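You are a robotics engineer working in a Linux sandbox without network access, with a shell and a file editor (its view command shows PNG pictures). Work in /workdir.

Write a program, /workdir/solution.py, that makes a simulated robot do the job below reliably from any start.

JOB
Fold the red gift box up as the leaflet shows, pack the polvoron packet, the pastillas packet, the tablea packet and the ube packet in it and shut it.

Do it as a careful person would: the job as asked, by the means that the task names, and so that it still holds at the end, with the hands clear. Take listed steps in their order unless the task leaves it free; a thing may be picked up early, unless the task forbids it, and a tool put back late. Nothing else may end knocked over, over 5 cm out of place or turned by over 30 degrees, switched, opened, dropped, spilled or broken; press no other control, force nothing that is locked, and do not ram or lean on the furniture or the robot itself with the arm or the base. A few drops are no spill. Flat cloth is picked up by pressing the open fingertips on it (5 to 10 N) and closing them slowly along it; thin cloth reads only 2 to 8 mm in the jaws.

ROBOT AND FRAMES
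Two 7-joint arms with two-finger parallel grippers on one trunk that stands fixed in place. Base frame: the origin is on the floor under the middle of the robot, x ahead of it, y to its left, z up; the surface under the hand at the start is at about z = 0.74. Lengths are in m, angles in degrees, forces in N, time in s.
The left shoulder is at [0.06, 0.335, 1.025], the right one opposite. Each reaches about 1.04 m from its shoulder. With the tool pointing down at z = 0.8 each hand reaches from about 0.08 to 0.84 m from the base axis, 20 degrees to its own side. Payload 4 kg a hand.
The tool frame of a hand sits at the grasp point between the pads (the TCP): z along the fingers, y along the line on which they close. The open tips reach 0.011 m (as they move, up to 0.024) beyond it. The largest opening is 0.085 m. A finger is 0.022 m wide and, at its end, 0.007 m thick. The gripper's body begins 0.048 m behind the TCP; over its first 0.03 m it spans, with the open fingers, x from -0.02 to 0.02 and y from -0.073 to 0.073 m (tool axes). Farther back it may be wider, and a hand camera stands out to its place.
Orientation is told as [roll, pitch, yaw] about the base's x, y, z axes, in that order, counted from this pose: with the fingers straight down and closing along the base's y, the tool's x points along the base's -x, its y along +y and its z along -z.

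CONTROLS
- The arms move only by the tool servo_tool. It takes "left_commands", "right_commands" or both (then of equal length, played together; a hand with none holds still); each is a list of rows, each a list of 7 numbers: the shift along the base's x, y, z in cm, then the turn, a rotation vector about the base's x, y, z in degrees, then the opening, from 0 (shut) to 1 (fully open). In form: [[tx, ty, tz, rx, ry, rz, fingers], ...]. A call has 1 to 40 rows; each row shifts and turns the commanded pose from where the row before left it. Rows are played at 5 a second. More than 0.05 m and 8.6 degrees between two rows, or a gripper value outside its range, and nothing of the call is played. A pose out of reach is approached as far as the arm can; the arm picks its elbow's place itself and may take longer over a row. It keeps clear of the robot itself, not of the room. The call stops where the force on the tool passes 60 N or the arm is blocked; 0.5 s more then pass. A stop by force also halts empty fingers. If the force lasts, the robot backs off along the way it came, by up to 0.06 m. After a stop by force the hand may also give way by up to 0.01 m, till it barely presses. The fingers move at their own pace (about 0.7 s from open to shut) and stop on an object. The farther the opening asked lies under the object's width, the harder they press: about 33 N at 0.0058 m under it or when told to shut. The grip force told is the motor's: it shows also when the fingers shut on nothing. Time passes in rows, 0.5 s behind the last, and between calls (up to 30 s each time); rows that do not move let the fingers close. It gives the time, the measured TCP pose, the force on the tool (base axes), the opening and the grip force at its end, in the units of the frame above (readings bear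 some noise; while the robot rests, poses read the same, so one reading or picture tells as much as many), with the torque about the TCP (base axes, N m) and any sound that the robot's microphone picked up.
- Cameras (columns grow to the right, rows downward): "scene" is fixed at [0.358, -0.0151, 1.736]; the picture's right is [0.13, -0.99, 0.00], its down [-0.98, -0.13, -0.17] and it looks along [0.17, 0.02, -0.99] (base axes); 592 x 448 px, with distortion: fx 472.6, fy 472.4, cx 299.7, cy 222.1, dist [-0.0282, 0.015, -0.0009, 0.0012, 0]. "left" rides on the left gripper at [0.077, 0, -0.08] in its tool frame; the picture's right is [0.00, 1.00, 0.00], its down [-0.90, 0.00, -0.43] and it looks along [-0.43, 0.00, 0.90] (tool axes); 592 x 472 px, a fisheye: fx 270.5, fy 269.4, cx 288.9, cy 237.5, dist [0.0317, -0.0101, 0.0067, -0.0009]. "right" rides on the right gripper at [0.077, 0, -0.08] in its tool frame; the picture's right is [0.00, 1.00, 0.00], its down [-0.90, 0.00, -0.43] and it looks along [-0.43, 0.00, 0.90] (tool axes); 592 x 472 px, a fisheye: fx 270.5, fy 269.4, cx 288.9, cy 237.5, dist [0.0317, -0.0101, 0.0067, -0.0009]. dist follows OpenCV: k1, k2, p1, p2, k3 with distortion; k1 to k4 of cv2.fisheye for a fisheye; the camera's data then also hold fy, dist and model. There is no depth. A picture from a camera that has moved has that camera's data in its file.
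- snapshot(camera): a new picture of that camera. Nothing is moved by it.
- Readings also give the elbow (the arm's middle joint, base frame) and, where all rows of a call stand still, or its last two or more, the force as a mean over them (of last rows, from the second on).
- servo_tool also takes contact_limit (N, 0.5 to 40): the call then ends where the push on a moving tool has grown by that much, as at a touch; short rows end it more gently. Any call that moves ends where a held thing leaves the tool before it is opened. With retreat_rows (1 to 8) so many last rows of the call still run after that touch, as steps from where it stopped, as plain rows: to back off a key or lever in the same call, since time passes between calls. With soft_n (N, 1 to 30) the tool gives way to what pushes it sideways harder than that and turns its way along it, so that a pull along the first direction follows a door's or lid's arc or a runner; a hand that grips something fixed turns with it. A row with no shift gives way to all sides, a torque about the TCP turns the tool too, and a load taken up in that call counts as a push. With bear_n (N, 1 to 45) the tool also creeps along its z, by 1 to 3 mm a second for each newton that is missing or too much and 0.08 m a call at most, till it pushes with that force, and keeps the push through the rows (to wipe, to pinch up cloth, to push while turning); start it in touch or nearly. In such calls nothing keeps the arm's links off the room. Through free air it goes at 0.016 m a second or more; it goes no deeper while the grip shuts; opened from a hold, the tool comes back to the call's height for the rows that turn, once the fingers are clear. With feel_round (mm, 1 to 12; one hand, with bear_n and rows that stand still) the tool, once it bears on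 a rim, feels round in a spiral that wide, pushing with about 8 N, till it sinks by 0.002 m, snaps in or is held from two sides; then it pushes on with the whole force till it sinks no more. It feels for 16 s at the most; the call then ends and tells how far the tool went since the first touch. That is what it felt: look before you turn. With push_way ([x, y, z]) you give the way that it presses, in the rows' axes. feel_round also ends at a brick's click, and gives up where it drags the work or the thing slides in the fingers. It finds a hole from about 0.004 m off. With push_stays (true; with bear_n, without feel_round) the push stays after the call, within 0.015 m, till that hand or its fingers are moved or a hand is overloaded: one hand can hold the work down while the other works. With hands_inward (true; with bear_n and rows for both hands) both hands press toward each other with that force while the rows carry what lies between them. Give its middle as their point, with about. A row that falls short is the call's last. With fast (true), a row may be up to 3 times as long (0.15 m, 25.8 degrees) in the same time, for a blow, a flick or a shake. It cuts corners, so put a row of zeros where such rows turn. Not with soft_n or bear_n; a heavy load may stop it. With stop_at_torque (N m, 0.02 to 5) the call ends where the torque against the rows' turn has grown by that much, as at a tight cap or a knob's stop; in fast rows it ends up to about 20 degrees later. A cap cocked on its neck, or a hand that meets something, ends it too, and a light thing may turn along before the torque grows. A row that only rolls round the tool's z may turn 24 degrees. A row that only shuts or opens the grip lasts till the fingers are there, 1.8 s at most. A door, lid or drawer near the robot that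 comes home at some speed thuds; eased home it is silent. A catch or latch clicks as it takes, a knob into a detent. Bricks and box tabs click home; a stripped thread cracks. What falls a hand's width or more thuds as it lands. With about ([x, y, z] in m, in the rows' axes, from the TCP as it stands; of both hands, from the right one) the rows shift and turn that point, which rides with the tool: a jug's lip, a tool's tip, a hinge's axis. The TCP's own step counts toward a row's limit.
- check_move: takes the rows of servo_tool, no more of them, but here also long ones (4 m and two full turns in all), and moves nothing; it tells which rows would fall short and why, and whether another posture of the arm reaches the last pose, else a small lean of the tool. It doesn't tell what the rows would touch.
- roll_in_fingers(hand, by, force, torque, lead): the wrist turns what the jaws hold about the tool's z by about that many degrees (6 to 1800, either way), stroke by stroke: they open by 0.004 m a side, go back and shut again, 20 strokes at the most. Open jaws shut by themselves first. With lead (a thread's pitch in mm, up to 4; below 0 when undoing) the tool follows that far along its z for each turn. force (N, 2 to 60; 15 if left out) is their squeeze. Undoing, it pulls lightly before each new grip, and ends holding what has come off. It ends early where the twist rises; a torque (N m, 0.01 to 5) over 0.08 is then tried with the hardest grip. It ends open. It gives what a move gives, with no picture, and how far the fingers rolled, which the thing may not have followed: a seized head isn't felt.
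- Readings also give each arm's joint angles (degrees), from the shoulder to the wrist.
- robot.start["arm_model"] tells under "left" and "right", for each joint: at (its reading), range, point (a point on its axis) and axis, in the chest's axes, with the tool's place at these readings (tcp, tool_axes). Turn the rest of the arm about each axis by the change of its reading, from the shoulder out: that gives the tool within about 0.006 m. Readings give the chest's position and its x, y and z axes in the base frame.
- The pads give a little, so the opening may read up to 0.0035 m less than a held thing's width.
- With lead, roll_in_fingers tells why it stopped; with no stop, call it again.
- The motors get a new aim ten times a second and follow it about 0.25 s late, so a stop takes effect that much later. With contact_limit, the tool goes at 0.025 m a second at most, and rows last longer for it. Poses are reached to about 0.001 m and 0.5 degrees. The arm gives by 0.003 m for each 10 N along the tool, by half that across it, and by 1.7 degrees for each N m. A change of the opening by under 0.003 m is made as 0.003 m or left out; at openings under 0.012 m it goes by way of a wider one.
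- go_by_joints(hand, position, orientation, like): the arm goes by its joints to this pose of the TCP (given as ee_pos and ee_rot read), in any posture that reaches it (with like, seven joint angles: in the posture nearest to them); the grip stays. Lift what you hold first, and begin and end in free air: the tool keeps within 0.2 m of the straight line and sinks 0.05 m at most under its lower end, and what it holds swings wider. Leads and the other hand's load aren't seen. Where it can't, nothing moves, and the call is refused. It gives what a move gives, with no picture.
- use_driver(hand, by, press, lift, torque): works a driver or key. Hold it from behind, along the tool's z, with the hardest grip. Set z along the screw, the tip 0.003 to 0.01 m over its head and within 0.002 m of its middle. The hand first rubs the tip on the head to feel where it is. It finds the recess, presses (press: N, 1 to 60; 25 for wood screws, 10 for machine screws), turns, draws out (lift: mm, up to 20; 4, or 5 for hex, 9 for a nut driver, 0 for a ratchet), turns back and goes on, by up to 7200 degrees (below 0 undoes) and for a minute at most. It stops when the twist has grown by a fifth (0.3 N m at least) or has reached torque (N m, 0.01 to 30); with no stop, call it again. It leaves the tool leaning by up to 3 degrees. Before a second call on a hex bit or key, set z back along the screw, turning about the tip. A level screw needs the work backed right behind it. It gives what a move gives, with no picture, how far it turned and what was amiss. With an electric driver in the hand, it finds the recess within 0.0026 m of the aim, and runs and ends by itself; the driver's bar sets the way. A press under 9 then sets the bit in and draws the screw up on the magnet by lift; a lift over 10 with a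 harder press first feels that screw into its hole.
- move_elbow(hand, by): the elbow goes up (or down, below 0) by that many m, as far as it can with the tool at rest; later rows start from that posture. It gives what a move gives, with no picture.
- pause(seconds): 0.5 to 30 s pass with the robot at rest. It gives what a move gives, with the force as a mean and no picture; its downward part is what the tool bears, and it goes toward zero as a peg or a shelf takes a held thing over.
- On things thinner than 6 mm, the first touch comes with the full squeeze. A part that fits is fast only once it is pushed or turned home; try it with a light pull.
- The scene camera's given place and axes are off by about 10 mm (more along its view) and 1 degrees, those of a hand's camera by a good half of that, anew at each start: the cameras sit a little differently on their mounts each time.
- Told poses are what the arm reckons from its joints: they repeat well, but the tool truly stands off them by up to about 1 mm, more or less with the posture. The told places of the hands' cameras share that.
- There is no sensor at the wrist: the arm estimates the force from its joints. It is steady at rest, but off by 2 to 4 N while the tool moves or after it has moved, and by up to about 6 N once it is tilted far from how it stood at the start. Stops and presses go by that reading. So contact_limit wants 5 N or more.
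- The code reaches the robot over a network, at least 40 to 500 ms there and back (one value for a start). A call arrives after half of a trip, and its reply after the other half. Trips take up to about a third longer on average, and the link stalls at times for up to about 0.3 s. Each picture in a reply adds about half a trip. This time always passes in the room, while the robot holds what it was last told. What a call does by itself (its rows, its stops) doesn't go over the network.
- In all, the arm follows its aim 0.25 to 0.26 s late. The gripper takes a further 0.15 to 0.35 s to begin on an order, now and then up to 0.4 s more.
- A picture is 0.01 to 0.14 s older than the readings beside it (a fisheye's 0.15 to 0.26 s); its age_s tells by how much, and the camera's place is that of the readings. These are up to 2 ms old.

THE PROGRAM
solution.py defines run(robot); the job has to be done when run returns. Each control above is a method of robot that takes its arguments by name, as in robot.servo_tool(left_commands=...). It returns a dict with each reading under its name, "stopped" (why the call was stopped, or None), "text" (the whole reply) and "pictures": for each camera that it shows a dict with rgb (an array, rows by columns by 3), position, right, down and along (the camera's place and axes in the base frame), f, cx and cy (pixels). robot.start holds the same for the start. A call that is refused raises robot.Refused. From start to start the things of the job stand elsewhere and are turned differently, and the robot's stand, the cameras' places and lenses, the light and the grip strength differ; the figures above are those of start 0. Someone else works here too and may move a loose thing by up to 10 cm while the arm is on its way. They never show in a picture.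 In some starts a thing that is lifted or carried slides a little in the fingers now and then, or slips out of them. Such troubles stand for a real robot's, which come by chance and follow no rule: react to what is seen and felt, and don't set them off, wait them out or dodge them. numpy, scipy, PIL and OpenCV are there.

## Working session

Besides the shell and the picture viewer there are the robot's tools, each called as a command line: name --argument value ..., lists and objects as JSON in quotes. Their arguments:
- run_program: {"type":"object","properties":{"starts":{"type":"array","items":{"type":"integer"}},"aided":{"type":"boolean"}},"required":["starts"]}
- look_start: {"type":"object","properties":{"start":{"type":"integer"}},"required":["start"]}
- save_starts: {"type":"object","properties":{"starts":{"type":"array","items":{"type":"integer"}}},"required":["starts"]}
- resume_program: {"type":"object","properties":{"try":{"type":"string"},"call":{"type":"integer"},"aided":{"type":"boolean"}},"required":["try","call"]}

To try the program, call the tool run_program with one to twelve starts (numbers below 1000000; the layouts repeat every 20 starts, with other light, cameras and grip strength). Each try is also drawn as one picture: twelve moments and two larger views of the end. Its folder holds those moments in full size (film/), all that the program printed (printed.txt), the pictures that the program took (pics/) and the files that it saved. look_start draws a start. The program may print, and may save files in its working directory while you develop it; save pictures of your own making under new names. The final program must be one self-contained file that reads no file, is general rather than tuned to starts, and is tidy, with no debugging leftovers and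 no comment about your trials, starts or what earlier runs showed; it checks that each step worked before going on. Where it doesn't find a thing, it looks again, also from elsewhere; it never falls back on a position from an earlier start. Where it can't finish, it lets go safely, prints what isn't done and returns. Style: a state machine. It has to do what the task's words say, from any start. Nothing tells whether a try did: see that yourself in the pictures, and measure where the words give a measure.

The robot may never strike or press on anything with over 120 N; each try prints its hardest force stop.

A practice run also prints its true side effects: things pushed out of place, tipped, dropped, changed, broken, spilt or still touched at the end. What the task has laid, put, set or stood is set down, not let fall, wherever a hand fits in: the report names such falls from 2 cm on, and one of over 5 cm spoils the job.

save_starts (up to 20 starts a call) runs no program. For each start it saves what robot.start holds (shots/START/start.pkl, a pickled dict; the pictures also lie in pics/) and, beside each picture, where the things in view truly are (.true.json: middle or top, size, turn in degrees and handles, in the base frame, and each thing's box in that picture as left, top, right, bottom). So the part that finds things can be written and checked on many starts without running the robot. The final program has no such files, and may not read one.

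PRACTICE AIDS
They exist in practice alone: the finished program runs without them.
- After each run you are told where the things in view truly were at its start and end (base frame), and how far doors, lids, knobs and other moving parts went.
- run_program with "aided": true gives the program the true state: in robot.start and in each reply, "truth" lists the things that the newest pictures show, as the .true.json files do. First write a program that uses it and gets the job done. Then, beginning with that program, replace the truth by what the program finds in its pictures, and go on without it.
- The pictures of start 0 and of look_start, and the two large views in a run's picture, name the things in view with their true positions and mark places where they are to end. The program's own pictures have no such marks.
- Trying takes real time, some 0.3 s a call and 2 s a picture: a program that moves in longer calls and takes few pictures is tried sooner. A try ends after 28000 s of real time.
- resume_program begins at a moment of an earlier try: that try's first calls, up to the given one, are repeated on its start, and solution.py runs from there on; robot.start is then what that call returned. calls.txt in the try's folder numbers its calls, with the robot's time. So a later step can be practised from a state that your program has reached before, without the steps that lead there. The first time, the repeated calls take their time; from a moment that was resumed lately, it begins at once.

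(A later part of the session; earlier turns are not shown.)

```bash
cd /workdir; cat src/5_packets.py src/6_job.py
```

```text
# The packets go in side by side. The gripper's knuckles keep it away from the walls, so the
# first two are let down in the middle, lying across, and are then pushed to the back; the
# other two go lengthwise in front of them. Each has its u, the hand's yaw and its last v.
BERTHS = {"polvoron": (-35, -90, 34), "pastillas": (35, -90, 36), "tablea": (-27, 0, -15), "ube": (27, 0, -16)}
GRIP_HEIGHT = 9
OVER_WALL = 88  # leaves room for a packet that has slid down in the fingers


def place_in(box, packet):
    axes, origin = box_frame(box)
    return (box_frame(packet)[1] - origin) @ axes


def room_for_hand(box, packet):
    """How far to the side of the box's middle a packet must lie for a hand to clear wall and lid."""
    if place_in(box, packet)[1] > 20:
        return 235
    return 135 + 50 * abs(sin(packet["yaw"] - box["yaw"]))


def holding(packet, place, yaw, lean):
    """Pinch across a packet whose underside has its middle at a place."""
    axes = upright(yaw, lean, rot(UP, yaw) @ V)
    return tips_at(place + UP * GRIP_HEIGHT, axes, packet["size"][1]).opened(0)


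def packet_grip(hands, box, packet, lean):
    """Pinch on a packet where it lies, with the camera on the side towards the box."""
    turn = (packet["yaw"] - box["yaw"] + 90) % 180 - 90
    return holding(packet, place_in(box, packet) * (hands.side, 1, 1), hands.side * turn - 90, lean)


def hover(hands, grip):
    """Go round the lid to a place from which the camera sees what a pinch is to take."""
    above = grip.shifted(0, 0, 90).opened(OPEN)
    beside = above.shifted(0, min(0, -above.tcp[1]), 30)
    hands.go(work=[beside, above, above, above], free=True)


def pick_up(hands, packet, grip):
    width = packet["size"][1]
    hands.go(work=[grip.shifted(0, 0, 35).opened(width + 24)], free=True)
    if hands.go(work=[grip.opened(width + 24)], touch=8):
        raise Setback("a finger came down on something")
    hands.go(work=[grip.opened(width + 8), grip, grip, grip])
    hands.expect_width("work", width - 5, width + 3, "the packet is not in the fingers")


def stow(hands, name, packet, grip, lean):
    """Carry a packet round the lid and over the side wall, and set it down on the floor."""
    u, yaw, v = BERTHS[name]
    u, width = u * hands.side, packet["size"][1]
    first_v = 0 if v > 0 else v - 4

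    def at(*place):
        return holding(packet, np.array(place, float), yaw, lean)

    outside = grip.tcp[0]
    way = [grip.shifted(0, 0, OVER_WALL)]
    if outside > 170:
        way = [grip.shifted(0, 0, 40), grip.shifted(0, -10 - grip.tcp[1], 40), at(170, -10, 40), at(145, -10, OVER_WALL)]
    hands.go(work=way + [at(u, first_v, OVER_WALL)], step=25, free=True)
    hands.expect_width("work", width - 5, width + 3, "the packet is not in the fingers")
    stopped = hands.go(work=[at(u, first_v, CARD + 3), at(u, min(v, 0), CARD + 2), at(u, min(v, 0), CARD - 1)], touch=8)
    height = hands.aim("work").tcp[2] - at(0, 0, CARD).tcp[2]
    if stopped and height > 35:
        hands.go(work=[at(u, first_v, OVER_WALL), *way[::-1]], step=25)
        hands.go(work=[grip], touch=8)
        raise Setback("the way into the box is blocked")
    loose = hands.aim("work").opened(width + 7)
    hands.go(work=[loose] * 4 + [loose.shifted(0, 0, 30)], step=15)
    if v > 0 and height < 17:
        push_back(hands, u, -width / 2, v - width / 2)
    hands.go(work=[hands.aim("work").shifted(0, 0, 90)])


def push_back(hands, u, start, end):
    """Push a packet whose front face is at v = `start` along the floor with the fingers' sides."""
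    def behind(v, z):
        return tips_at((u, v - 11, z), upright(), 20)

    hands.go(work=[behind(start - 4, 60), behind(start - 4, 32)], free=True)
    if hands.go(work=[behind(start - 4, CARD + 6)], touch=8):
        raise Setback("a finger came down on something")
    hands.go(work=[behind(end, CARD + 6), behind(end, CARD + 6), behind(end - 5, CARD + 6)], step=6)


# ------------------------------------------------------------------------- state machine

HIGH = tips_at((220, -20, 300), upright(-90, 30), OPEN)
SURVEY = [PARK,
          tips_at((170, 60, 180), upright(-35), OPEN),
          tips_at((170, 40, 210), upright(-90), OPEN),
          tips_at((170, -10, 170), upright(-170, 15), OPEN)]
OTHER_LOOKOUTS = [tips_at((230, 40, 260), upright(-90, 25), OPEN), tips_at((190, -60, 240), upright(-60, 20), OPEN)]
PACKET_LOOKOUTS = [tips_at((260, -10, 220), upright(-90), OPEN), tips_at((300, -70, 200), upright(-40), OPEN),
                   tips_at((90, -40, 200), upright(-90, 15), OPEN), tips_at((250, 30, 300), upright(-130), OPEN)]
LEVEL_WITH_LID = tips_at((190, 0, 55), upright(-90, 70), OPEN)
MAX_TRIES = 4


def square(box):
    """A frame at the box's place that faces the robot however the box is turned."""
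    return {**box, "yaw": 0}


def distance(one, other):
    return np.hypot(one["x"] - other["x"], one["y"] - other["y"])


class Job:
    """Each state judges the last look, does one thing if it must, and names the next state."""

    def __init__(self, robot):
        self.robot = robot
        self.hands = Hands(robot)
        self.box = {**dict.fromkeys([*PANELS, *MOUNT], 0), "x": 450, "y": 0, "z": TABLE_HEIGHT, "yaw": 0}
        self.clearance = None
        self.tries = Counter()
        self.latched, self.packed, self.views = [], [], []
        self.state = "survey"

    def run(self):
        while self.state != "done":
            try:
                self.state = getattr(self, self.state)()
            except Setback as setback:
                print(f"{self.state}: {setback}")
                self.recover()

    def attempt(self, what):
        self.tries[what] += 1
        if self.tries[what] > MAX_TRIES:
            raise Stuck(f"could not {what}")

    # ---- looking

    def view(self, hand):
        return View(hand, self.robot.snapshot(camera=hand)["pictures"][hand])

    def views_from(self, pose):
        self.go_to(pose)
        return [self.view(hand) for hand in HANDS]

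    def go_to(self, pose):
        """Take the hands to a lookout, one on each side of the box."""
        hands = self.hands
        hands.face(square(self.box), 1)
        self.unwind([role for role in ROLES if hands.wrist_flipped(role)])
        with suppress(Setback):
            hands.go(hold=[pose.mirrored()] * 3, work=[pose] * 3, free=True)

    def unwind(self, roles):
        for role in roles:
            self.hands.unwind(role, HIGH if role == "work" else HIGH.mirrored())

    def loose_creases(self):
        creases = ["lid", "tuck", "left wing", "right wing"]
        if not self.latched:
            creases = ["front", "back"] + creases
        for side in HANDS:
            if side not in self.latched:
                creases += [f"{side} {part}" for part in ("wall", "lining", "front ear", "back ear")]
        return creases

    def look(self, *also, **expected):
        """Measure the box's place and creases, from other lookouts too if the fit is poor."""
        guess = {**self.box, **expected}
        views = [view for lookout in also for view in self.views_from(lookout)]
        for lookout in (PARK, *OTHER_LOOKOUTS):
            views += self.views_from(lookout)
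            fit, wrong = fit_box(views, guess, self.loose_creases())
            if wrong < 0.12:
                self.box, self.views = fit, views
                return
        raise Stuck("the box is not to be made out")

    def confirm(self, **expected):
        """See, without moving the hands, that the box is where it was and has these angles."""
        guess = {**self.box, **expected}
        seen = fit_box([self.view(hand) for hand in HANDS], guess, list(expected))[0]
        if distance(seen, guess) > 7 or abs(seen["yaw"] - guess["yaw"]) > 3:
            self.box.update((name, seen[name]) for name in ("x", "y", "yaw"))
            raise Setback("the box is not where it was")
        if any(seen[name] < angle - 14 for name, angle in expected.items()):
            raise Setback("a wall has sprung back")

    def locate(self, name):
        """Find a packet in the last look, or else from other lookouts."""
        for views in chain([self.views], map(self.views_from, PACKET_LOOKOUTS)):
            packet = find_packet(views, self.box, name)
            if packet:
                return packet
        raise Stuck(f"the {name} packet is not to be found")

    def recover(self):
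        self.let_go()
        self.look()

    def let_go(self):
        """Loosen both hands and draw them back."""
        hands = self.hands
        hands.settle(*HANDS)
        for role in ROLES:
            loose = hands.aim(role).opened(min(OPEN, hands.width(role) + 25))
            try:
                hands.go(**{role: [loose] * 4 + [loose.backed(30).shifted(0, 0, 10), loose.backed(70).shifted(0, 0, 50)]},
                         step=12, free=True)
            except Setback:
                hands.settle(*HANDS)

    # ---- making room to reach

    def reaches(self, steps, box, side):
        for step in steps:
            rehearsal = Rehearsal(self.hands)
            rehearsal.face(box, side)
            step(rehearsal, box)
            if not rehearsal.in_reach():
                return False
        return True

    def arrange(self, steps, wishes):
        """Find a place (x, y, yaw) and a side from which the steps are in reach; slide the box there."""
        options = ((free_place(self.clearance, self.box, {"x": x, "y": y, "yaw": yaw + turn * side}), side)
                   for turn in (0, -12, 12, -24, 24) for x, y, yaw, side in wishes)
        first = next(options)
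        goal, side = next((option for option in chain([first], options) if self.reaches(steps, *option)), first)
        near = distance(goal, self.box) < 25 and abs(goal["yaw"] - self.box["yaw"]) < 4
        if not (near and self.reaches(steps, self.box, side)):
            self.slide(goal)
        self.hands.face(self.box, side)

    def slide(self, goal):
        def step(hands, box):
            slide_box(hands, box, goal)

        step(self.hands_for([step]), self.box)
        self.box = goal
        self.look()

    def hands_for(self, steps):
        """The hands, in the roles in which they reach these steps where the box is."""
        sides = (1, -1) if self.box["y"] < 0 else (-1, 1)
        self.hands.face(self.box, next((side for side in sides if self.reaches(steps, self.box, side)), sides[0]))
        return self.hands

    # ---- states

    def survey(self):
        """Find the flat blank, and from several views of it how the cameras really sit."""
        self.attempt("find the flat box")
        self.hands.face(square(self.box), 1)
        self.unwind(ROLES)
        found = find_blank(self.views_from(OTHER_LOOKOUTS[1 - self.tries["find the flat box"] % 2]), self.box)
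        if found is None:
            return "survey"
        self.box = found
        views = [view for pose in SURVEY[::-1] for view in self.views_from(pose)]
        silhouettes = [view.box for view in views]
        fit = search(box_shape, silhouettes, found, {"x": 16, "y": 16, "yaw": 6})
        for _ in range(2):
            fit = refine(box_shape, silhouettes, fit, {"x": 30, "y": 30, "z": 0.5, "yaw": 10, **MOUNT})[0]
        if max(mismatch(box_shape, [silhouette], fit) for silhouette in silhouettes) > 0.08:
            return "survey"
        self.box, self.clearance = fit, map_clearance(views, fit)
        return "front"

    def front(self):
        if self.box["front"] > 52:
            return "back"
        self.attempt("fold the front wall")
        hands = self.hands_for([lambda hands, box: (reach_for_front(hands), fold_front(hands, box))])
        reach_for_front(hands)
        self.confirm()
        fold_front(hands, self.box)
        self.look(front=66)
        return "front"

    def back(self):
        if self.box["back"] > 55:
            return "ears"
        self.attempt("fold the back wall")
        first = 1 if self.box["y"] < 0 else -1
        self.arrange([fold_back], [(450, y * side, yaw * side, side) for side in (first, -first)
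                                   for y, yaw in ((-30, 0), (-90, 0), (-30, -10), (-30, 12))])
        fold_back(self.hands, self.box)
        self.look(back=77, lid=-19)
        return "back"

    def ears(self):
        out = {side: [wall for wall in ("back", "front") if self.box[f"{side} {wall} ear"] < 60] for side in HANDS}
        sides = sorted((side for side in HANDS if out[side]), key=lambda side: SIDE_SIGN[side] * self.box["y"])
        if not sides:
            return "sides"
        side = sides[0]
        self.attempt(f"fold the {side} ears")
        self.arrange([fold_ears], [(x, 0, 0, SIDE_SIGN[side]) for x in (490, 515, 540)])
        fold_ears(self.hands, self.box, out[side])
        self.look(**{f"{side} {wall} ear": 82 for wall in out[side]})
        return "ears"

    def sides(self):
        sides = sorted((side for side in HANDS if side not in self.latched),
                       key=lambda side: (self.box[f"{side} wall"] < 30, SIDE_SIGN[side] * self.box["y"]))
        if not sides:
            return "pack"
        side = sides[0]
        self.attempt(f"lock the {side} side")
        wall, rim, lining = (self.box[f"{side} {part}"] for part in ("wall", "rim", "lining"))

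        def step(hands, box, confirm=lambda angle: None):
            return fold_side(hands, box, not self.latched, wall > 30 and rim + lining > 30, confirm)

        self.arrange([step], [(x, 0, 0, SIDE_SIGN[side]) for x in (490, 515, 540)])
        if step(self.hands, self.box, lambda angle: self.confirm(front=90, back=88, **{f"{side} wall": angle})):
            self.latched.append(side)
            parts = ("wall", "rim", "lining", "front ear", "back ear")
            self.look(front=90, back=90, **{f"{side} {part}": 90 for part in parts})
        else:
            self.look(**{f"{side} {part}": 55 for part in ("wall", "rim", "lining")})
        return "sides"

    def pack(self):
        name = next((name for name in PACKETS if name not in self.packed), None)
        if name is None:
            return "flaps"
        hands, box, packet = self.hands, self.box, self.locate(name)
        u, v, _ = place_in(box, packet)
        if abs(u) < 80 and abs(v) < 55:
            self.packed.append(name)
            return "pack"
        self.attempt(f"pack the {name} packet")
        side = 1 if u > 0 else -1
        lacking = room_for_hand(box, packet) - abs(u)
        if lacking > 0:
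            self.slide({**box, "y": box["y"] + side * (lacking + 15)})
            return "pack"

        def rehearse(lean):
            def step(hands, box):
                grip = packet_grip(hands, box, packet, lean)
                hover(hands, grip)
                pick_up(hands, packet, grip)
                stow(hands, name, packet, grip, lean)
            return self.reaches([step], box, side)

        self.go_to(PARK)
        lean = next(filter(rehearse, (0, -20, 12)), 0)
        hands.face(box, side)
        hover(hands, packet_grip(hands, box, packet, lean).shifted(0, -70 * (1 - self.tries[f"pack the {name} packet"] % 2), 0))
        packet = find_packet([self.view(hands.hand("work"))], box, name)
        if packet is None or np.linalg.norm(place_in(box, packet)[:2] - (u, v)) > 25:
            raise Setback(f"the {name} packet is not where it was")
        grip = packet_grip(hands, box, packet, lean)
        pick_up(hands, packet, grip)
        stow(hands, name, packet, grip, lean)
        self.look()
        return "pack"

    def flaps(self):
        sides = [side for side in HANDS[::-1] if self.box[f"{side} wing"] < 72]
        tuck = self.box["tuck"] < 40
        if not sides and not tuck:
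            return "shut"
        side = sides[0] if sides else "right"
        self.attempt(f"crease the flaps from the {side}")

        def step(hands, box):
            grip = take_wall(hands)
            if tuck:
                crease_tuck(hands, box)
            if sides:
                crease_wing(hands, box)
            let_go(hands, grip)

        self.arrange([step], [(x, 0, 0, SIDE_SIGN[side]) for x in (475, 455, 495)])
        step(self.hands, self.box)
        self.look(**{"tuck": 59, f"{side} wing": 90})
        return "flaps"

    def shut(self):
        if self.box["lid"] > 87:
            return "done"
        self.attempt("shut the lid")
        if self.box["lid"] < 0:
            self.arrange([shut_lid], [(475, 0, 0, 1), (440, 0, 0, 1), (440, 0, 0, -1)])
        shut_lid(self.hands_for([shut_lid]), self.box)
        self.go_to(PARK)
        self.look(LEVEL_WITH_LID, lid=91, tuck=89)
        return "shut"


def run(robot):
    job = Job(robot)
    try:
        job.run()
    except (Stuck, robot.Refused) as trouble:
        job.let_go()
        print(f"Not finished: {trouble}; stopped at the step '{job.state}'.")
    else:
        print("The box is folded, packed and shut.")
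```

```bash
cd /workdir; cat src/1_geometry.py src/2_vision.py
```

```text
"""Fold the red gift box, pack the four packets in it and shut it.

Lengths are in mm, angles in degrees. Motions are written in the box's frame: u to its
right, v to its back (where the lid is), z up from the table. The hand on the +u side is
called "work" and the other one "hold"; mirroring the frame swaps the two.
"""
import re
from collections import Counter, namedtuple
from contextlib import contextmanager, suppress
from itertools import chain

import cv2
import numpy as np
from scipy import ndimage
from scipy.spatial.transform import Rotation

# ------------------------------------------------------------------------------ geometry

U, V, UP = np.eye(3)
HANDS = ("left", "right")
ROLES = ("work", "hold")
SIDE_SIGN = {"left": -1, "right": 1}
OPEN = 85
TABLE_HEIGHT = 740
CARD = 3


def sin(angle):
    return np.sin(np.radians(angle))


def cos(angle):
    return np.cos(np.radians(angle))


def unit(vector):
    return np.asarray(vector, float) / np.linalg.norm(vector)


def rot(axis, angle):
    return cv2.Rodrigues(unit(axis) * np.radians(angle))[0]


def turn_between(start, end):
    """Rotation vector, in degrees, that takes one set of axes to another."""
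    return Rotation.from_matrix(end @ start.T).as_rotvec(degrees=True)


def rectangle(u0, u1, v0, v1):
    return [(u0, v0), (u1, v0), (u1, v1), (u0, v1)]


def along_outline(corners, spacing):
    """Points round a polygon, at most `spacing` apart."""
    corners = np.array(corners, float)
    return np.vstack([np.linspace(a, b, int(np.linalg.norm(b - a) / spacing) + 1, endpoint=False)
                      for a, b in zip(corners, np.roll(corners, -1, axis=0))])


# A panel of the flat blank: the panel it hangs on, a point of its crease, the direction in
# which it leaves the crease, and its outline.
Panel = namedtuple("Panel", "parent crease outward outline")


def make_panels():
    panels = {
        "base": Panel(None, None, None, rectangle(-93.2, 93.2, -59, 59)),
        "front": Panel("base", (0, -59), (0, -1), rectangle(-90, 90, -121.3, -59)),
        "back": Panel("base", (0, 59), (0, 1), rectangle(-90, 90, 59, 121.9)),
        "lid": Panel("back", (0, 121.9), (0, 1), rectangle(-83, 83, 121.9, 236.6)),
        "tuck": Panel("lid", (0, 236.6), (0, 1), [(-79, 236.6), (79, 236.6), (79, 275), (73, 289),
                                                  (59, 295), (-59, 295), (-73, 289), (-79, 275)]),
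    }
    ear = np.array([(90, 61.5), (144.5, 61.5), (144.5, 105), (120, 119), (90, 119)])
    wing = [(81.7, 124), (90, 124), (104, 130), (119, 145), (137, 173), (137, 213), (85, 231), (81.7, 231)]
    for side, sign in SIDE_SIGN.items():
        for name, parent, crease, outline in (
                ("front ear", "front", 90, ear * (1, -1)),
                ("back ear", "back", 90, ear),
                ("wall", "base", 93.2, rectangle(93.2, 156.2, -60.5, 60.5)),
                ("rim", f"{side} wall", 156.2, rectangle(156.2, 163.1, -56.3, 56.3)),
                ("lining", f"{side} rim", 163.1, [(163.1, -56.3), (223.5, -54), (223.5, 54), (163.1, 56.3)]),
                ("wing", "lid", 81.7, wing)):
            panels[f"{side} {name}"] = Panel(parent, (sign * crease, 0), (sign, 0), np.array(outline) * (sign, 1))
    return panels


PANELS = make_panels()


def panel_frames(angles):
    """For each panel, the rotation and shift that take it from the flat blank to its place."""
    frames = {"base": (np.eye(3), UP * CARD / 2)}
    for name, panel in PANELS.items():
        if panel.parent:
            axes, shift = frames[panel.parent]
            fold = rot((panel.outward[1], -panel.outward[0], 0), angles.get(name, 0))
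            crease = np.array([*panel.crease, 0.0])
            frames[name] = axes @ fold, shift + axes @ (crease - fold @ crease)
    return frames


def box_frame(box):
    """Axes and origin of the box's frame in the robot's base frame; yaw 0 faces the robot."""
    return rot(UP, box["yaw"] - 90), np.array([box["x"], box["y"], box["z"]])


class Pose(namedtuple("Pose", "tcp axes opening")):
    """Place of the grasp point, tool axes (as columns) and opening of a hand."""

    def opened(self, opening):
        return self._replace(opening=opening)

    def shifted(self, *by):
        return self._replace(tcp=self.tcp + by)

    def backed(self, by):
        return self._replace(tcp=self.tcp - self.axes[:, 2] * by)

    def turned(self, point, axis, angle):
        turn = rot(axis, angle)
        return Pose(turn @ (self.tcp - point) + point, turn @ self.axes, self.opening)

    def mirrored(self):
        flip = np.diag([-1.0, 1, 1])
        return Pose(flip @ self.tcp, flip @ self.axes @ np.diag([1.0, -1, 1]), self.opening)


def upright(yaw=0, lean=0, towards=U):
    """Axes of a hand that points down, its camera in front at yaw 0, and then leans over."""
    down = np.array([[0, -1, 0], [-1, 0, 0], [0, 0, -1.0]])
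    return rot(np.cross(UP, towards), lean) @ rot(UP, yaw) @ down


def standing(direction, camera):
    """Axes of a hand that stands in `direction` from its tips, its camera towards `camera`."""
    z = -unit(direction)
    x = unit(camera - z * (z @ camera))
    return np.array([x, np.cross(z, x), z]).T


def tip_length(opening):
    """How far the fingertips reach beyond the grasp point: they swing on an arc."""
    return np.sqrt(57.5 ** 2 - (37 - (OPEN - opening) / 2) ** 2) - 33


def tips_at(point, axes, opening=0, offset=(0, 0, 0), foremost=None):
    """Pose that has the middle of the fingertips, moved by `offset` in tool axes, at a point.

    With `foremost`, the tips' leading corner in that direction comes level with the point.
    """
    point = np.array(point, float) - axes @ offset
    if foremost is not None:
        x, y, _ = np.abs(axes.T @ foremost)
        point -= foremost * (11 * x + (opening / 2 + 7) * y)
    return Pose(point - axes[:, 2] * tip_length(opening), axes, opening)


def finger_at(point, axes, opening, which, depth=3.5):
    """Pose that has the tip of the finger lying in the direction `which` at a point."""
    return tips_at(point, axes, opening, (0, (opening / 2 + depth) * np.sign(axes[:, 1] @ which), 0))


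# -------------------------------------------------------------------------------- vision

MOUNT_SPREAD = {"x": 6, "y": 6, "z": 6, "rx": 0.7, "ry": 0.7, "rz": 0.7}
MOUNT = {f"{hand} camera {axis}": spread for hand in HANDS for axis, spread in MOUNT_SPREAD.items()}
FINE = 2


# Pale and deep shades of each thing, as (redness, blueness).
SHADES = {"table": [(-0.08, -0.05), (-0.15, -0.08)],
          "card": [(0.24, -0.05), (0.4, -0.06), (0.55, -0.06)],
          "polvoron": [(0.01, -0.14), (0.02, -0.35)],
          "pastillas": [(0.02, 0.01), (0.12, 0.03), (0.22, 0.04)],
          "tablea": [(0.1, -0.11), (0.25, -0.23)],
          "ube": [(0.07, 0.13), (0.2, 0.3)]}


def share_around(outline, mask):
    """How much of a band round an outline is set in a mask."""
    band = np.zeros(mask.shape, np.uint8)
    for value, thickness in ((1, 17), (0, 7), (0, cv2.FILLED)):
        cv2.drawContours(band, [outline], -1, value, thickness)
    return np.count_nonzero(mask & (band > 0)) / max(np.count_nonzero(band), 1)


class View:
    """A hand camera's picture. `state` holds what is known of the box and the camera mounts."""

    def __init__(self, hand, picture):
        self.hand = hand
        self.picture = picture
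        self.position = 1000 * np.array(picture["position"])
        self.axes = np.array([picture["right"], picture["down"], picture["along"]]).T
        rgb = cv2.GaussianBlur(picture["rgb"].astype(np.float32), (0, 0), 0.8)
        red, green, blue = cv2.split(rgb)
        redness, blueness = (red - green) / (red + green + 20), (blue - green) / (blue + green + 20)
        gaps = [np.min([np.hypot(redness - r, blueness - b) for r, b in shades], axis=0) for shades in SHADES.values()]
        nearest = np.argmin(gaps, axis=0)
        self.dark = (rgb.max(axis=2) < 100) & (np.ptp(rgb, axis=2) < 14)
        self.colours = {name: (nearest == index) & ~self.dark for index, name in enumerate(SHADES)}
        self.box = self.find_card((red - green - 7) / (red + green + 10))

    def find_card(self, redness):
        """The red card; small red patches, the leaflet's drawings and dark places tell nothing about it."""
        fine = cv2.resize(redness, None, fx=FINE, fy=FINE, interpolation=cv2.INTER_CUBIC)
        red = cv2.morphologyEx((fine > 0.1).astype(np.uint8), cv2.MORPH_OPEN, np.ones((3, 3)))
        patches = [patch for patch in cv2.findContours(red, cv2.RETR_EXTERNAL, cv2.CHAIN_APPROX_NONE)[0]
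                   if len(patch) > 100 and share_around(patch // FINE, self.colours["table"]) > 0.17]
        areas = [cv2.contourArea(patch) for patch in patches]
        card = np.zeros_like(red)
        cv2.drawContours(card, [p for p, area in zip(patches, areas) if area > max(areas) / 4], -1, 1, -1)
        return Silhouette(self, card, self.dark | (redness > 0.1))

    def patches(self, colour):
        """A mask for each patch of a colour that lies on the table or in the box, its print filled in."""
        mask = cv2.morphologyEx(self.colours[colour].astype(np.uint8), cv2.MORPH_OPEN, np.ones((3, 3)))
        mask = cv2.morphologyEx(mask, cv2.MORPH_CLOSE, np.ones((5, 5)))
        table = self.colours["table"]
        for outline in cv2.findContours(mask, cv2.RETR_EXTERNAL, cv2.CHAIN_APPROX_SIMPLE)[0]:
            hull = cv2.convexHull(outline)
            if cv2.contourArea(outline) > 250 and share_around(hull, table | self.box.inside) > 0.6:
                patch = cv2.fillConvexPoly(np.zeros_like(mask), hull, 1)
                yield cv2.dilate(patch, np.ones((3, 3))) & ~table | patch

    def project(self, points, state):
        mount = np.array([state[f"{self.hand} camera {axis}"] for axis in MOUNT_SPREAD])
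        local = ((points - self.position) @ self.axes - mount[:3]) @ cv2.Rodrigues(np.radians(mount[3:]))[0]
        radius = np.hypot(local[..., 0], local[..., 1]) + 1e-9
        angle = np.minimum(np.arctan2(radius, local[..., 2]), 1.6)
        lens = self.picture
        scale = angle * np.polyval([*lens["dist"][::-1], 1], angle ** 2) / radius
        return local[..., :2] * scale[..., None] * (lens["f"], lens["fy"]) + (lens["cx"], lens["cy"])

    def sample(self, image, points, state):
        """Values of an image of this view at points in the room; 0 where they are out of it."""
        pixels = self.project(points, state)
        return ndimage.map_coordinates(image.astype(np.float32), [pixels[..., 1], pixels[..., 0]], order=1)


class Silhouette:
    """Where a view shows a thing, where it surely does not, and how far the outline is."""

    def __init__(self, view, fine_mask, unknown):
        self.view = view
        self.inside = fine_mask[::FINE, ::FINE] > 0
        self.outside = ~self.inside & ~unknown
        inward, outward = (cv2.distanceTransform(m, cv2.DIST_L2, 5) for m in (fine_mask, 1 - fine_mask))
        self.distance = cv2.GaussianBlur(np.where(fine_mask, 0.5 - inward, outward - 0.5), (0, 0), 1) / FINE
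        hidden = ndimage.binary_opening(~self.inside & unknown, iterations=2)
        self.trusted = ~ndimage.binary_dilation(hidden, iterations=4, border_value=1)

    def draw(self, faces, state):
        """Mask of a shape's faces in this view, and the pixels of their points."""
        mask = np.zeros(self.inside.shape, np.uint8)
        pixels = self.view.project(np.vstack(faces), state)
        for face in np.split(np.round(pixels * 16).astype(np.int32), np.cumsum([len(f) for f in faces])[:-1]):
            cv2.fillPoly(mask, [face], 1, shift=4)
        return mask, pixels

    def outline_points(self, faces, state):
        """Indices of the shape's points that lie on its outline and are in plain view."""
        mask, pixels = self.draw(faces, state)
        mask = cv2.morphologyEx(mask, cv2.MORPH_CLOSE, np.ones((5, 5)))
        depth = cv2.GaussianBlur(mask.astype(np.float32), (0, 0), 1.5)
        depth, trusted = (ndimage.map_coordinates(image, pixels.T[::-1], order=1)
                          for image in (depth, self.trusted.astype(np.float32)))
        return np.flatnonzero((depth < 0.76) & (trusted > 0.9))

    def offsets(self, points, state):
        """Signed distances, in pixels, of points from the outline seen."""
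        pixels = (self.view.project(points, state) + 0.5) * FINE - 0.5
        return ndimage.map_coordinates(self.distance, pixels.T[::-1], order=1, mode="nearest")


def mismatch(shape, silhouettes, state):
    """Area in which a shape and its pictures disagree, as a share of the area seen."""
    faces = shape(state, rough=True)
    wrong = seen = 0
    for silhouette in silhouettes:
        drawn = silhouette.draw(faces, state)[0] > 0
        wrong += np.count_nonzero(drawn & silhouette.outside) + np.count_nonzero(silhouette.inside & ~drawn)
        seen += np.count_nonzero(silhouette.inside)
    return wrong / seen if seen else np.inf


def search(shape, silhouettes, state, steps):
    """Rough fit: vary the values named in `steps`, in ever smaller steps, to lessen the mismatch."""
    least = mismatch(shape, silhouettes, state)
    for scale in (1, 0.5, 0.25, 0.125):
        for _ in range(8):
            before = least
            for name, step in steps.items():
                for sign in (1, -1):
                    trial = {**state, name: state[name] + sign * step * scale}
                    wrong = mismatch(shape, silhouettes, trial)
                    if wrong < least - 3e-4:
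                        state, least = trial, wrong
                        break
            if least == before:
                break
    return state


def refine(shape, silhouettes, state, spreads):
    """Fine fit of the outline; `spreads` names the values to fit and how far off they may be.

    Returns the new state and the median distance, in pixels, that is left.
    """
    names = list(spreads)
    first = np.array([state[name] for name in names], float)
    stiffness = np.diag([4 / spread ** 2 for spread in spreads.values()])
    values = first.copy()
    left = np.zeros(0)

    def offsets(trial, chosen):
        trial = {**state, **dict(zip(names, trial))}
        points = np.vstack(shape(trial))
        return np.concatenate([s.offsets(points[which], trial) for s, which in zip(silhouettes, chosen)])

    for tolerance in (8, 8, 5, 5, 3, 3, 2, 1.5, 1.2, 1, 1, 1):
        current = {**state, **dict(zip(names, values))}
        chosen = [s.outline_points(shape(current), current) for s in silhouettes]
        left = offsets(values, chosen)
        slopes = np.array([offsets(values + step, chosen) - offsets(values - step, chosen)
                           for step in 0.2 * np.eye(len(names))]) / 0.4
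        weighted = slopes / (1 + (left / tolerance) ** 2) ** 2
        values -= np.linalg.solve(weighted @ slopes.T + stiffness, weighted @ left + stiffness @ (values - first))
    return {**state, **dict(zip(names, values))}, np.median(np.abs(left)) if len(left) > 15 else np.inf


def card_faces(spacing, layers):
    outlines = {name: along_outline(panel.outline, spacing) for name, panel in PANELS.items()}
    return [(name, np.column_stack([outline, np.full(len(outline), layer)]))
            for name, outline in outlines.items() for layer in layers]


ROUGH_FACES = card_faces(40, [0])
FINE_FACES = card_faces(7, [CARD / 2, -CARD / 4])


def box_shape(state, rough=False):
    """The faces of the box's panels, in the base frame."""
    axes, origin = box_frame(state)
    frames = panel_frames(state)
    return [face @ (axes @ frames[name][0]).T + (axes @ frames[name][1] + origin)
            for name, face in (ROUGH_FACES if rough else FINE_FACES)]


def fit_box(views, state, creases):
    """The box's place and the angles of these creases, and how badly that suits the views."""
    silhouettes = [view.box for view in views]
    place = {"x": 16, "y": 16, "yaw": 6}
    state = search(box_shape, silhouettes, state, place)
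    for name in creases:
        trials = [{**state, name: angle} for angle in (state[name], *range(-15, 95, 15))]
        state = min(trials, key=lambda trial: mismatch(box_shape, silhouettes, trial) + 0.002 * (trial[name] != state[name]))
    state = search(box_shape, silhouettes, state, {**place, **dict.fromkeys(creases, 12)})
    state = refine(box_shape, silhouettes, state, {**place, **dict.fromkeys(creases, 6)})[0]
    return state, mismatch(box_shape, silhouettes, state)


GRID_STEP = 5
GRID_CORNER = np.array([100, -750])
GRID = np.stack(np.meshgrid(np.arange(190), np.arange(300), indexing="ij"), -1) * GRID_STEP + GRID_CORNER


def seen_from_above(views, images, state, height=0):
    """For each cell of a grid over the table, in how many of the views' images it is set."""
    cells = np.dstack([GRID, np.full(GRID.shape[:2], state["z"] + height)])
    return sum(view.sample(image, cells, state) for view, image in zip(views, images))


def find_blank(views, state):
    """Rough place of the flat blank, or None if it is not in the views."""
    red = seen_from_above(views, [view.box.inside for view in views], state) > 0.5
    if red.sum() * GRID_STEP ** 2 < 50000:
        return None
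    middle = np.median(GRID[red], axis=0)
    silhouettes = [view.box for view in views]
    guesses = [{**state, "x": middle[0] - 50 * cos(yaw), "y": middle[1] - 50 * sin(yaw), "yaw": yaw}
               for yaw in range(-180, 180, 15)]
    guesses.sort(key=lambda guess: mismatch(box_shape, silhouettes, guess))
    fits = [search(box_shape, silhouettes, guess, {"x": 24, "y": 24, "yaw": 8}) for guess in guesses[:3]]
    best = min(fits, key=lambda fit: mismatch(box_shape, silhouettes, fit))
    return best if mismatch(box_shape, silhouettes, best) < 0.25 else None


def map_clearance(views, state):
    """For each cell of the grid, how far it is from whatever stands round the flat blank."""
    free = seen_from_above(views, [view.colours["table"] | view.box.inside for view in views], state) > 0.7
    free = ~ndimage.binary_opening(~free, iterations=1, border_value=1)
    return GRID_STEP * (ndimage.distance_transform_edt(free) - ndimage.distance_transform_edt(~free))


def free_place(clearance, box, wish):
    """The place nearest to the one wished for to which the box can slide without touching anything."""
    axes, origin = box_frame(box)
    outline = (np.vstack(box_shape(box))[::5] - origin) @ axes
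    steps = np.arange(-160, 161, 10)
    shifts = np.stack(np.meshgrid(steps, steps), -1).reshape(-1, 1, 2)
    room = []
    for share in np.linspace(0, 1, 9):
        turned = outline @ rot(UP, box["yaw"] + share * (wish["yaw"] - box["yaw"]) - 90).T
        cells = ((origin + turned)[:, :2] + share * shifts - GRID_CORNER) / GRID_STEP
        room.append(ndimage.map_coordinates(clearance, cells.transpose(2, 0, 1), order=1, mode="nearest"))
    intrusion = np.max(np.minimum(room[0], 14) - np.array(room), axis=(0, 2)).clip(0)
    places = origin[:2] + shifts[:, 0]
    x, y = places[np.argmin(np.linalg.norm(places - (wish["x"], wish["y"]), axis=1) + 12 * intrusion)]
    return {**box, "x": x, "y": y, "yaw": wish["yaw"]}


# Length, width and height of each packet, in the order in which they are packed.
PACKETS = {"polvoron": (62, 40, 22), "pastillas": (60, 36, 20), "tablea": (52, 36, 24), "ube": (64, 32, 18)}
CUBE_FACES = [np.insert(along_outline(rectangle(-0.5, 0.5, -0.5, 0.5), 0.13), axis, level, axis=1) + UP / 2
              for axis in range(3) for level in (-0.5, 0.5)]


def packet_shape(state, rough=False):
    """The faces of a packet, in the base frame; its length lies along the u of its own frame."""
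    axes, origin = box_frame(state)
    return [(face[::8] if rough else face) * state["size"] @ axes.T + origin for face in CUBE_FACES]


def find_packet(views, box, name):
    """Place, turn and size as it lies of a packet near the box, or None if no view shows it well."""
    length, width, height = PACKETS[name]
    cells = np.dstack([GRID, np.full(GRID.shape[:2], box["z"] + 0.7 * height)])
    best, least = None, 0.25
    for view in views:
        for patch in view.patches(name):
            footprint = GRID[view.sample(patch, cells, box) > 0.5]
            if not 0.4 < len(footprint) * GRID_STEP ** 2 / (length * width) < 2.6:
                continue
            x, y = footprint.mean(axis=0)
            if abs(x - box["x"]) > 330 or abs(y - box["y"]) > 600:
                continue
            seen = [Silhouette(view, cv2.resize(patch, None, fx=FINE, fy=FINE), view.dark)]
            for size, doubt in (((length, width, height), 0), ((length, height, width), 0.05)):
                fit = min(({**box, "x": x, "y": y, "yaw": yaw, "size": size} for yaw in range(-90, 90, 15)),
                          key=lambda guess: mismatch(packet_shape, seen, guess))
                fit = search(packet_shape, seen, fit, {"x": 4, "y": 4, "yaw": 8})
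                fit = refine(packet_shape, seen, fit, {"x": 4, "y": 4, "yaw": 8})[0]
                wrong = mismatch(packet_shape, seen, fit) + doubt
                if wrong < least:
                    best, least = fit, wrong
    return best
```

```bash
cd /workdir; cat src/3_hands.py; cat dev/mk.py dev/wrap.py dev/sum.sh
```

```text
# -------------------------------------------------------------------------------- motion

TOOL_AT_ZERO = np.diag([-1.0, 1, -1])
ARM_POSTURE = [-30, 35, -55, 85, 10, 70, 90]
MAX_ROWS = 40


class Setback(Exception):
    """A step did not go as planned; the hands must be freed and the work looked at again."""


class Stuck(Exception):
    """The job cannot be finished."""


class Hands:
    """Moves the two hands by poses in the box's frame, which `side` = -1 mirrors."""

    def __init__(self, robot):
        self.robot = robot
        self.reading = robot.start
        self.aims = {hand: self.measured(hand) for hand in HANDS}
        self.side, self.axes, self.origin = 1, np.eye(3), np.zeros(3)
        self.clicks = 0

    def face(self, box, side):
        axes, self.origin = box_frame(box)
        self.side, self.axes = side, axes @ np.diag([side, 1.0, 1])

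    @contextmanager
    def swapped(self):
        """Mirror the frame for a while, so that the hands change roles."""
        side, axes = self.side, self.axes
        self.side, self.axes = -side, axes * (-1, 1, 1)
        yield
        self.side, self.axes = side, axes

    def hand(self, role):
        return "right" if (role == "work") == (self.side > 0) else "left"

    def to_base(self, pose):
        return Pose(self.origin + self.axes @ pose.tcp, self.axes @ pose.axes * (1, self.side, 1), pose.opening)

    def to_box(self, pose):
        return Pose((pose.tcp - self.origin) @ self.axes, self.axes.T @ pose.axes * (1, self.side, 1), pose.opening)

    def measured(self, hand):
        turn = Rotation.from_euler("xyz", self.reading[f"{hand}_ee_rot"], degrees=True).as_matrix()
        return Pose(1000 * np.array(self.reading[f"{hand}_ee_pos"]), turn @ TOOL_AT_ZERO,
                    1000 * self.reading[f"{hand}_grip_width"])

    def aim(self, role):
        return self.to_box(self.aims[self.hand(role)])

    def lag(self, role):
        """How far a hand stands off its aim, as a load holds it back."""
        return self.to_box(self.measured(self.hand(role))).tcp - self.aim(role).tcp

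    def is_held_back(self, role, direction, by):
        return self.lag(role) @ direction < -by

    def force(self, role):
        return np.array(self.reading[f"{self.hand(role)}_wrist_force"]) @ self.axes

    def width(self, role):
        return self.measured(self.hand(role)).opening

    def settle(self, *hands):
        """Count further moves from where the hands really are."""
        for hand in hands:
            self.aims[hand] = self.measured(hand).opened(self.aims[hand].opening)

    def track(self, hand, way, step, turn):
        """The poses of a way, with more between them so that no stride is too long."""
        last, poses = self.aims[hand], []
        for pose in map(self.to_base, way):
            shift, swing = pose.tcp - last.tcp, turn_between(last.axes, pose.axes)
            count = int(max(np.linalg.norm(shift) / step, np.linalg.norm(swing) / turn)) + 1
            for share in np.arange(1, count + 1) / count:
                poses.append(Pose(last.tcp + share * shift,
                                  Rotation.from_rotvec(share * swing, degrees=True).as_matrix() @ last.axes,
                                  last.opening + share * (pose.opening - last.opening)))
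            last = pose
        return poses

    def tracks(self, hold, work, step, turn):
        tracks = {self.hand(role): self.track(self.hand(role), way, step, turn)
                  for role, way in (("hold", hold), ("work", work)) if way}
        length = max(map(len, tracks.values()))
        return {hand: track + track[-1:] * (length - len(track)) for hand, track in tracks.items()}

    @staticmethod
    def rows(start, poses):
        return [[*map(float, (pose.tcp - last.tcp) / 10), *map(float, turn_between(last.axes, pose.axes)),
                 float(np.clip(pose.opening / OPEN, 0, 1))] for last, pose in zip([start, *poses], poses)]

    def go(self, hold=None, work=None, step=35, turn=7.5, touch=None, free=False):
        """Move through the poses given for each role.

        With `touch` (N) the move ends at a contact, and the result tells if there was one.
        `free` says that it ends in free air, where a drift of the aims can be taken out.
        """
        tracks = self.tracks(hold, work, step, turn)
        moving = list(tracks)
        limit = {"contact_limit": touch} if touch else {}
        while any(tracks.values()):
            commands = {f"{hand}_commands": self.rows(self.aims[hand], track[:MAX_ROWS])
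                        for hand, track in tracks.items()}
            self.reading = self.robot.servo_tool(**commands, **limit)
            for hand, track in tracks.items():
                self.aims[hand] = track[:MAX_ROWS][-1]
            text, stopped = self.reading["text"], self.reading["stopped"]
            self.clicks += text.count("click")
            played = MAX_ROWS
            if stopped and "left the tool" in text:
                # Card that slides over a finger is taken for a loss too, and both hands go slack.
                played = int(re.search(r"stopped in row (\d+)", text)[1]) - 1
                length = max(map(len, tracks.values()))
                tracks = {hand: tracks.get(hand, [self.aims[hand]] * length) for hand in HANDS}
                self.settle(*HANDS)
            elif stopped or "short by" in text:
                self.settle(*tracks)
                if stopped and touch:
                    return True
                raise Setback(stopped or "a pose was out of reach")
            tracks = {hand: track[played:] for hand, track in tracks.items()}
        if free:
            self.settle(*moving)
        return False

    def wrist_flipped(self, role):
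        return self.reading[f"{self.hand(role)}_joint angles"][5] < 0

    def unwind(self, role, pose):
        """Rise to the height of a pose and go there by the joints, into the arm's usual posture."""
        rise = max(0, pose.tcp[2] - self.aim(role).tcp[2])
        with suppress(Setback):
            self.go(**{role: [self.aim(role).shifted(0, 0, rise)]})
        hand = self.hand(role)
        angles = Rotation.from_matrix(self.to_base(pose).axes @ TOOL_AT_ZERO).as_euler("xyz", degrees=True)
        for aside in range(0, 80, 8):
            goal = self.to_base(pose.shifted(0, -aside, aside)).tcp / 1000
            with suppress(self.robot.Refused):
                self.reading = self.robot.go_by_joints(hand=hand, position=goal.tolist(),
                                                       orientation=angles.tolist(), like=ARM_POSTURE)
                self.settle(hand)
                return
        raise Stuck("an arm finds no way back to its usual posture")

    def expect_width(self, role, least, most, otherwise):
        if not least <= self.width(role) <= most:
            raise Setback(otherwise)

    def press(self, role, pose, force, sideways=(0, 0), give=0.38):
        """Bear down with a force on something that a pose just touches (`give`: mm per N)."""
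        self.go(**{role: [pose.shifted(0, 0, 40)]}, free=True)
        self.go(**{role: [pose.shifted(0, 0, 6)]}, step=15)
        unloaded = self.force(role)
        self.go(**{role: [pose.shifted(0, 0, -0.6 * give * force)]}, step=5)
        for _ in range(2):
            missing = (*sideways, force) - (self.force(role) - unloaded)
            self.go(**{role: [self.aim(role).shifted(*(-missing * (0.45, 0.45, give)))]}, step=4)
        if (self.force(role) - unloaded)[2] < force / 2:
            raise Setback("there was nothing to press on")

    def force_down(self, role, pose, most, give=0.4):
        """Bring a hand down to a pose against friction, with `most` N; tell how high above it stays."""
        depth = 0
        for _ in range(8):
            self.go(**{role: [pose.shifted(0, 0, -depth)] * 2}, step=4)
            short = self.lag(role)[2] - depth
            further = min(short, give * (most - self.force(role)[2]))
            if further < 1:
                break
            depth += further + 0.5
        return short


class Rehearsal(Hands):
    """Goes through steps without moving, to ask the robot whether their poses are in reach."""

    def __init__(self, hands):
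        self.__dict__.update(hands.__dict__)
        self.aims = dict(hands.aims)
        self.way = [dict(hands.aims)]

    def go(self, hold=None, work=None, **_):
        tracks = self.tracks(hold, work, 60, 15)
        for poses in zip(*tracks.values()):
            self.aims.update(zip(tracks, poses))
            self.way.append(dict(self.aims))
        self.clicks += 1
        return False

    def is_held_back(self, role, direction, by):
        return True

    def expect_width(self, role, least, most, otherwise):
        pass

    def press(self, role, pose, force, sideways=(0, 0), give=0.38):
        self.go(**{role: [pose]})

    def force_down(self, role, pose, most, give=0.4):
        self.go(**{role: [pose]})
        return 0

    def in_reach(self):
        strides = [max(max(np.linalg.norm(b[hand].tcp - a[hand].tcp) / 4,
                           np.linalg.norm(turn_between(a[hand].axes, b[hand].axes))) for hand in HANDS)
                   for a, b in zip(self.way, self.way[1:])]
        covered = np.cumsum(strides)
        picks = np.unique(np.searchsorted(covered, np.linspace(0, covered[-1], MAX_ROWS)))
        commands = {f"{hand}_commands": self.rows(self.way[0][hand], [self.way[i + 1][hand] for i in picks])
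                    for hand in HANDS}
        return "fall short" not in self.robot.check_move(**commands)["text"]


import sys, glob, pickle, zlib, base64, py_compile, os
os.chdir('/workdir')
src = ''.join(open(f).read() for f in sorted(glob.glob('src/[1-9]_*.py')))
a = [x for x in sys.argv[1:] if '=' not in x]; o = dict(x.split('=') for x in sys.argv[1:] if '=' in x)
if a[:1] != ['final']:
    st, n = None, 0
    if a:
        n = int(a[1]); st = base64.b64encode(zlib.compress(pickle.load(open(glob.glob('runs/%s*/state.pkl' % a[0])[0], 'rb'))[n]))
    src += '\nSTATE = %r\nCALL = %d\nSTOP = %r\nGOTO = %r\n' % (st, n, o.get('stop'), o.get('state')) + open('dev/wrap.py').read()
    if 'extra' in o: src += open(o['extra']).read()
open('solution.py', 'w').write(src); py_compile.compile('solution.py', doraise=True)

# ======================= development only
import pickle, sys, traceback, time
_log = open('log.txt', 'w')
def L(*a): print(*a, file=_log, flush=True)
def _short(n): return {'front': 'F', 'back': 'B', 'lid': 'Lid', 'tuck': 'T'}.get(n) or n[0].upper() + {'wall': 'W', 'rim': 'R', 'lining': 'I', 'wing': 'Wg', 'front ear': 'FE', 'back ear': 'BE'}[n.split(' ', 1)[1]]
def _name(t):
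    n = t['name'][13:]
    for a, b in (('front wall', 'front'), ('back wall', 'back'), ('tuck flap', 'tuck'), ('outer wall', 'wall'), ('wall top', 'rim'), ('inner wall', 'lining'), ('lid wing', 'wing')): n = n.replace(a, b)
    return n
class Spy:
    def __init__(s, robot): s.r = robot; s.n = CALL; s.start = robot.start; s.Refused = robot.Refused; s.T = {}; s.ang = {}; s.job = None; s.pics = []; s.saved = {}
    def __getattr__(s, k):
        f = getattr(s.r, k)
        def call(**kw):
            try: r = f(**kw)
            except s.Refused as e: s.n += 1; L(s.n, 'REFUSED', k, e); raise
            s.n += 1
            for t in r.get('truth') or []: s.T[t['name']] = t
            fr = [f for f in traceback.extract_stack()[:-1] if f.name not in ('go', 'run', '<genexpr>', '<lambda>', '<listcomp>', 'call', 'step')][-1]
            if k == 'check_move': L(s.n, 'check', r['text'][:110])
            elif k == 'snapshot':
                p = r['pictures'][kw['camera']]; s.pics.append((s.n, kw['camera'], {**p, 'rgb': cv2.imencode('.png', p['rgb'])[1]}, dict(s.T)))
            else:
                note = ' // '.join(l for l in r['text'].split('\n') if not l.startswith(('time_s', 'left_', 'right_', 'chest', 'left joints allow', 'right joints allow')))
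                H = s.job.hands; info = ''
                for h in HANDS:
                    if h + '_commands' in kw or kw.get('hand') == h:
                        info += ' %s(%.0f %.0f %.0f) F(%.0f %.0f %.0f) w%.0f' % (h[0].upper(), *((np.array(r[h + '_ee_pos']) * 1000 - H.origin) @ H.axes), *(np.array(r[h + '_wrist_force']) @ H.axes), r[h + '_grip_width'] * 1000) + ' j%s' % ','.join('%.0f' % a for a in r[h + '_joint angles'][3:])
                    elif np.linalg.norm(r[h + '_wrist_force']) > 9: info += ' [%s F(%.0f %.0f %.0f)]' % (h[0], *(np.array(r[h + '_wrist_force']) @ H.axes))
                    if fr.name in ('take_ears', 'force_down') and h + '_commands' in kw: info += ' g%.0f' % r[h + '_gripper_force']
                ch = []
                for t in r.get('truth') or []:
                    if 'now' in t and t['name'].startswith('red'):
                        n = _short(_name(t))
                        if abs(t['now'] - s.ang.get(n, 0)) > 1.4: ch.append('%s %.0f' % (n, t['now'])); s.ang[n] = t['now']
                    if t['name'].endswith('packet'):
                        d = (np.array(t['centre']) * 1000 - H.origin) @ H.axes; n = t['name'][:3]; c = np.array([*t['centre'], t['yaw'] / 1000, t['tilt'] / 1000]) * 1000
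                        if n in s.ang and np.abs(c - s.ang[n]).max() > 1.5 or n not in s.ang:
                            if n in s.ang: ch.append('%s(%.0f %.0f %.0f y%.0f t%.0f)' % (n, *d, t['yaw'], t['tilt']))
                            s.ang[n] = c
                    if t['name'] == 'red gift box':
                        d = (np.array(t['centre']) * 1000 - H.origin) @ H.axes
                        dy = (t['yaw'] - np.degrees(np.arctan2(H.axes[1, 1], H.axes[0, 1])) + 180) % 180 - 90; dy = (dy + 180) % 180 - 90
                        info += ' box(%.0f %.0f %.0f)%s' % (d[0], d[1], (t['yaw'] + 90 - np.degrees(np.arctan2(H.axes[1, 1], H.axes[0, 1])) + 90) % 180 - 90, ' tilt%s' % t['tilt'] if t['tilt'] else '')
                L(s.n, '%s:%d' % (fr.name, fr.lineno), info, ' '.join(sorted(ch)), note[:200])
            return r
        return call
def _report(job, tag):
    s = job.robot; b = job.box; t = s.T.get('red gift box'); o = ''
    if t: o = 'err(%.1f %.1f %.1f)' % (b['x'] - t['centre'][0] * 1000, b['y'] - t['centre'][1] * 1000, (b['yaw'] - 90 - t['yaw'] + 90) % 180 - 90)
    A = {_name(t): t['now'] for t in s.T.values() if 'now' in t and t['name'].startswith('red')}
    L('==', s.n, tag, '(%.0f %.0f %.1f)' % (b['x'], b['y'], b['yaw']), o, ' '.join('%s %.0f%s' % (_short(n), b[n], '/%.0f' % A[n] if n in A else '') for n in PANELS if n != 'base' and (abs(b[n]) > 4 or abs(A.get(n, 0)) > 4) and not (b[n] == 90 and abs(A.get(n, 90) - 90) < 6)))
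_fit_box = fit_box
def fit_box(*a):
    r = _fit_box(*a); L('fit wrong %.3f' % r[1] if len(a[2]) > 3 else 'walls %s d%.1f y%.1f %.3f' % (' '.join('%.0f' % r[0][k] for k in a[2]), distance(r[0], a[1]), r[0]['yaw'] - a[1]['yaw'], r[1])); return r
_find_packet = find_packet
def find_packet(views, box, name):
    f = _find_packet(views, box, name); t = SPY.T.get(name + ' packet')
    L('find', name, f and '(%.0f %.0f %.0f) uv(%.0f %.0f) %s' % (f['x'], f['y'], f['yaw'], *place_in(box, f)[:2], f['size']), 'err(%.1f %.1f %.0f)' % (f['x'] - t['centre'][0] * 1000, f['y'] - t['centre'][1] * 1000, (f['yaw'] - t['yaw']) % 180 - 90) if f and t else '')
    return f
def _wrap_state(name):
    f = getattr(Job, name)
    def g(job):
        s = job.robot; keep = {k: v for k, v in job.__dict__.items() if k not in ('robot', 'hands', 'views')}
        s.saved[s.n] = pickle.dumps((keep, {k: {h: tuple(p) for h, p in v.items()} if k == 'aims' else v for k, v in job.hands.__dict__.items() if k not in ('robot', 'reading')}))
        _report(job, name)
        if name == STOP: raise Stuck('dev stop')
        try: return f(job)
        except Setback as e: L('== SETBACK', e); raise
    setattr(Job, name, g)
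for _n in ('survey', 'front', 'back', 'ears', 'sides', 'pack', 'flaps', 'shut'): _wrap_state(_n)
_init = Job.__init__
def _new_init(job, robot):
    _init(job, robot); robot.job = job
    if STATE:
        import zlib, base64
        a, b = pickle.loads(zlib.decompress(base64.b64decode(STATE))); job.__dict__.update(a); b['aims'] = {h: Pose(*p) for h, p in b['aims'].items()}; job.hands.__dict__.update(b)
        job.state = GOTO or job.state
Job.__init__ = _new_init
_run = run
def run(robot):
    global SPY
    s = SPY = Spy(robot)
    try: _run(s)
    finally:
        _report(s.job, 'end'); L('mount', np.round([s.job.box[k] for k in MOUNT], 2), 'z %.1f' % s.job.box['z'])
        pickle.dump(s.saved, open('state.pkl', 'wb')); pickle.dump(s.pics, open('pics.pkl', 'wb'))
#!/bin/bash
# usage: sum.sh RUNNUMBER...   compact summary
for r in "$@"; do for d in /workdir/runs/${r}*; do echo "#### $d: $(tail -1 $d/printed.txt)"; python3 - $d <<'P'
import sys,re
L=open(sys.argv[1]+'/log.txt').read().split('\n'); seq=[]; errs=[]
for l in L:
    m=re.match(r'== (\d+) (\w+) \((.*?)\) (?:err\((.*?)\))?',l)
    if m:
        if not seq or not seq[-1].startswith(m[1]+':'): seq.append(m[1]+':'+m[2])
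        else: seq[-1]=m[1]+':'+m[2]
        if m[4]: errs.append(max(abs(float(x)) for x in m[4].split()[:2]))
    elif l.startswith('== SETBACK'): seq.append('!!'+l[11:60]+'!!')
    elif l.startswith('walls'): seq.append('[%s]'%l)
    elif 'REFUSED' in l: seq.append('!!'+l[:100])
    elif 'heard' in l: seq.append('<%s %s>'%(l.split()[0],l.split('heard:')[1].split('//')[0].strip()))
    elif l.startswith('fit wrong') and float(l.split()[2])>0.09: seq.append('(fit %s)'%l.split()[2])
print(' '.join(seq)); print('max err %.1f'%max(errs or [0]), 'maxF', max([max(abs(int(x)) for x in m.split()) for l in L for m in re.findall(r' F\((.*?)\)',l)] or [0]), [l for l in L if l.startswith('== ')][-1][:150])
P
done; done
```

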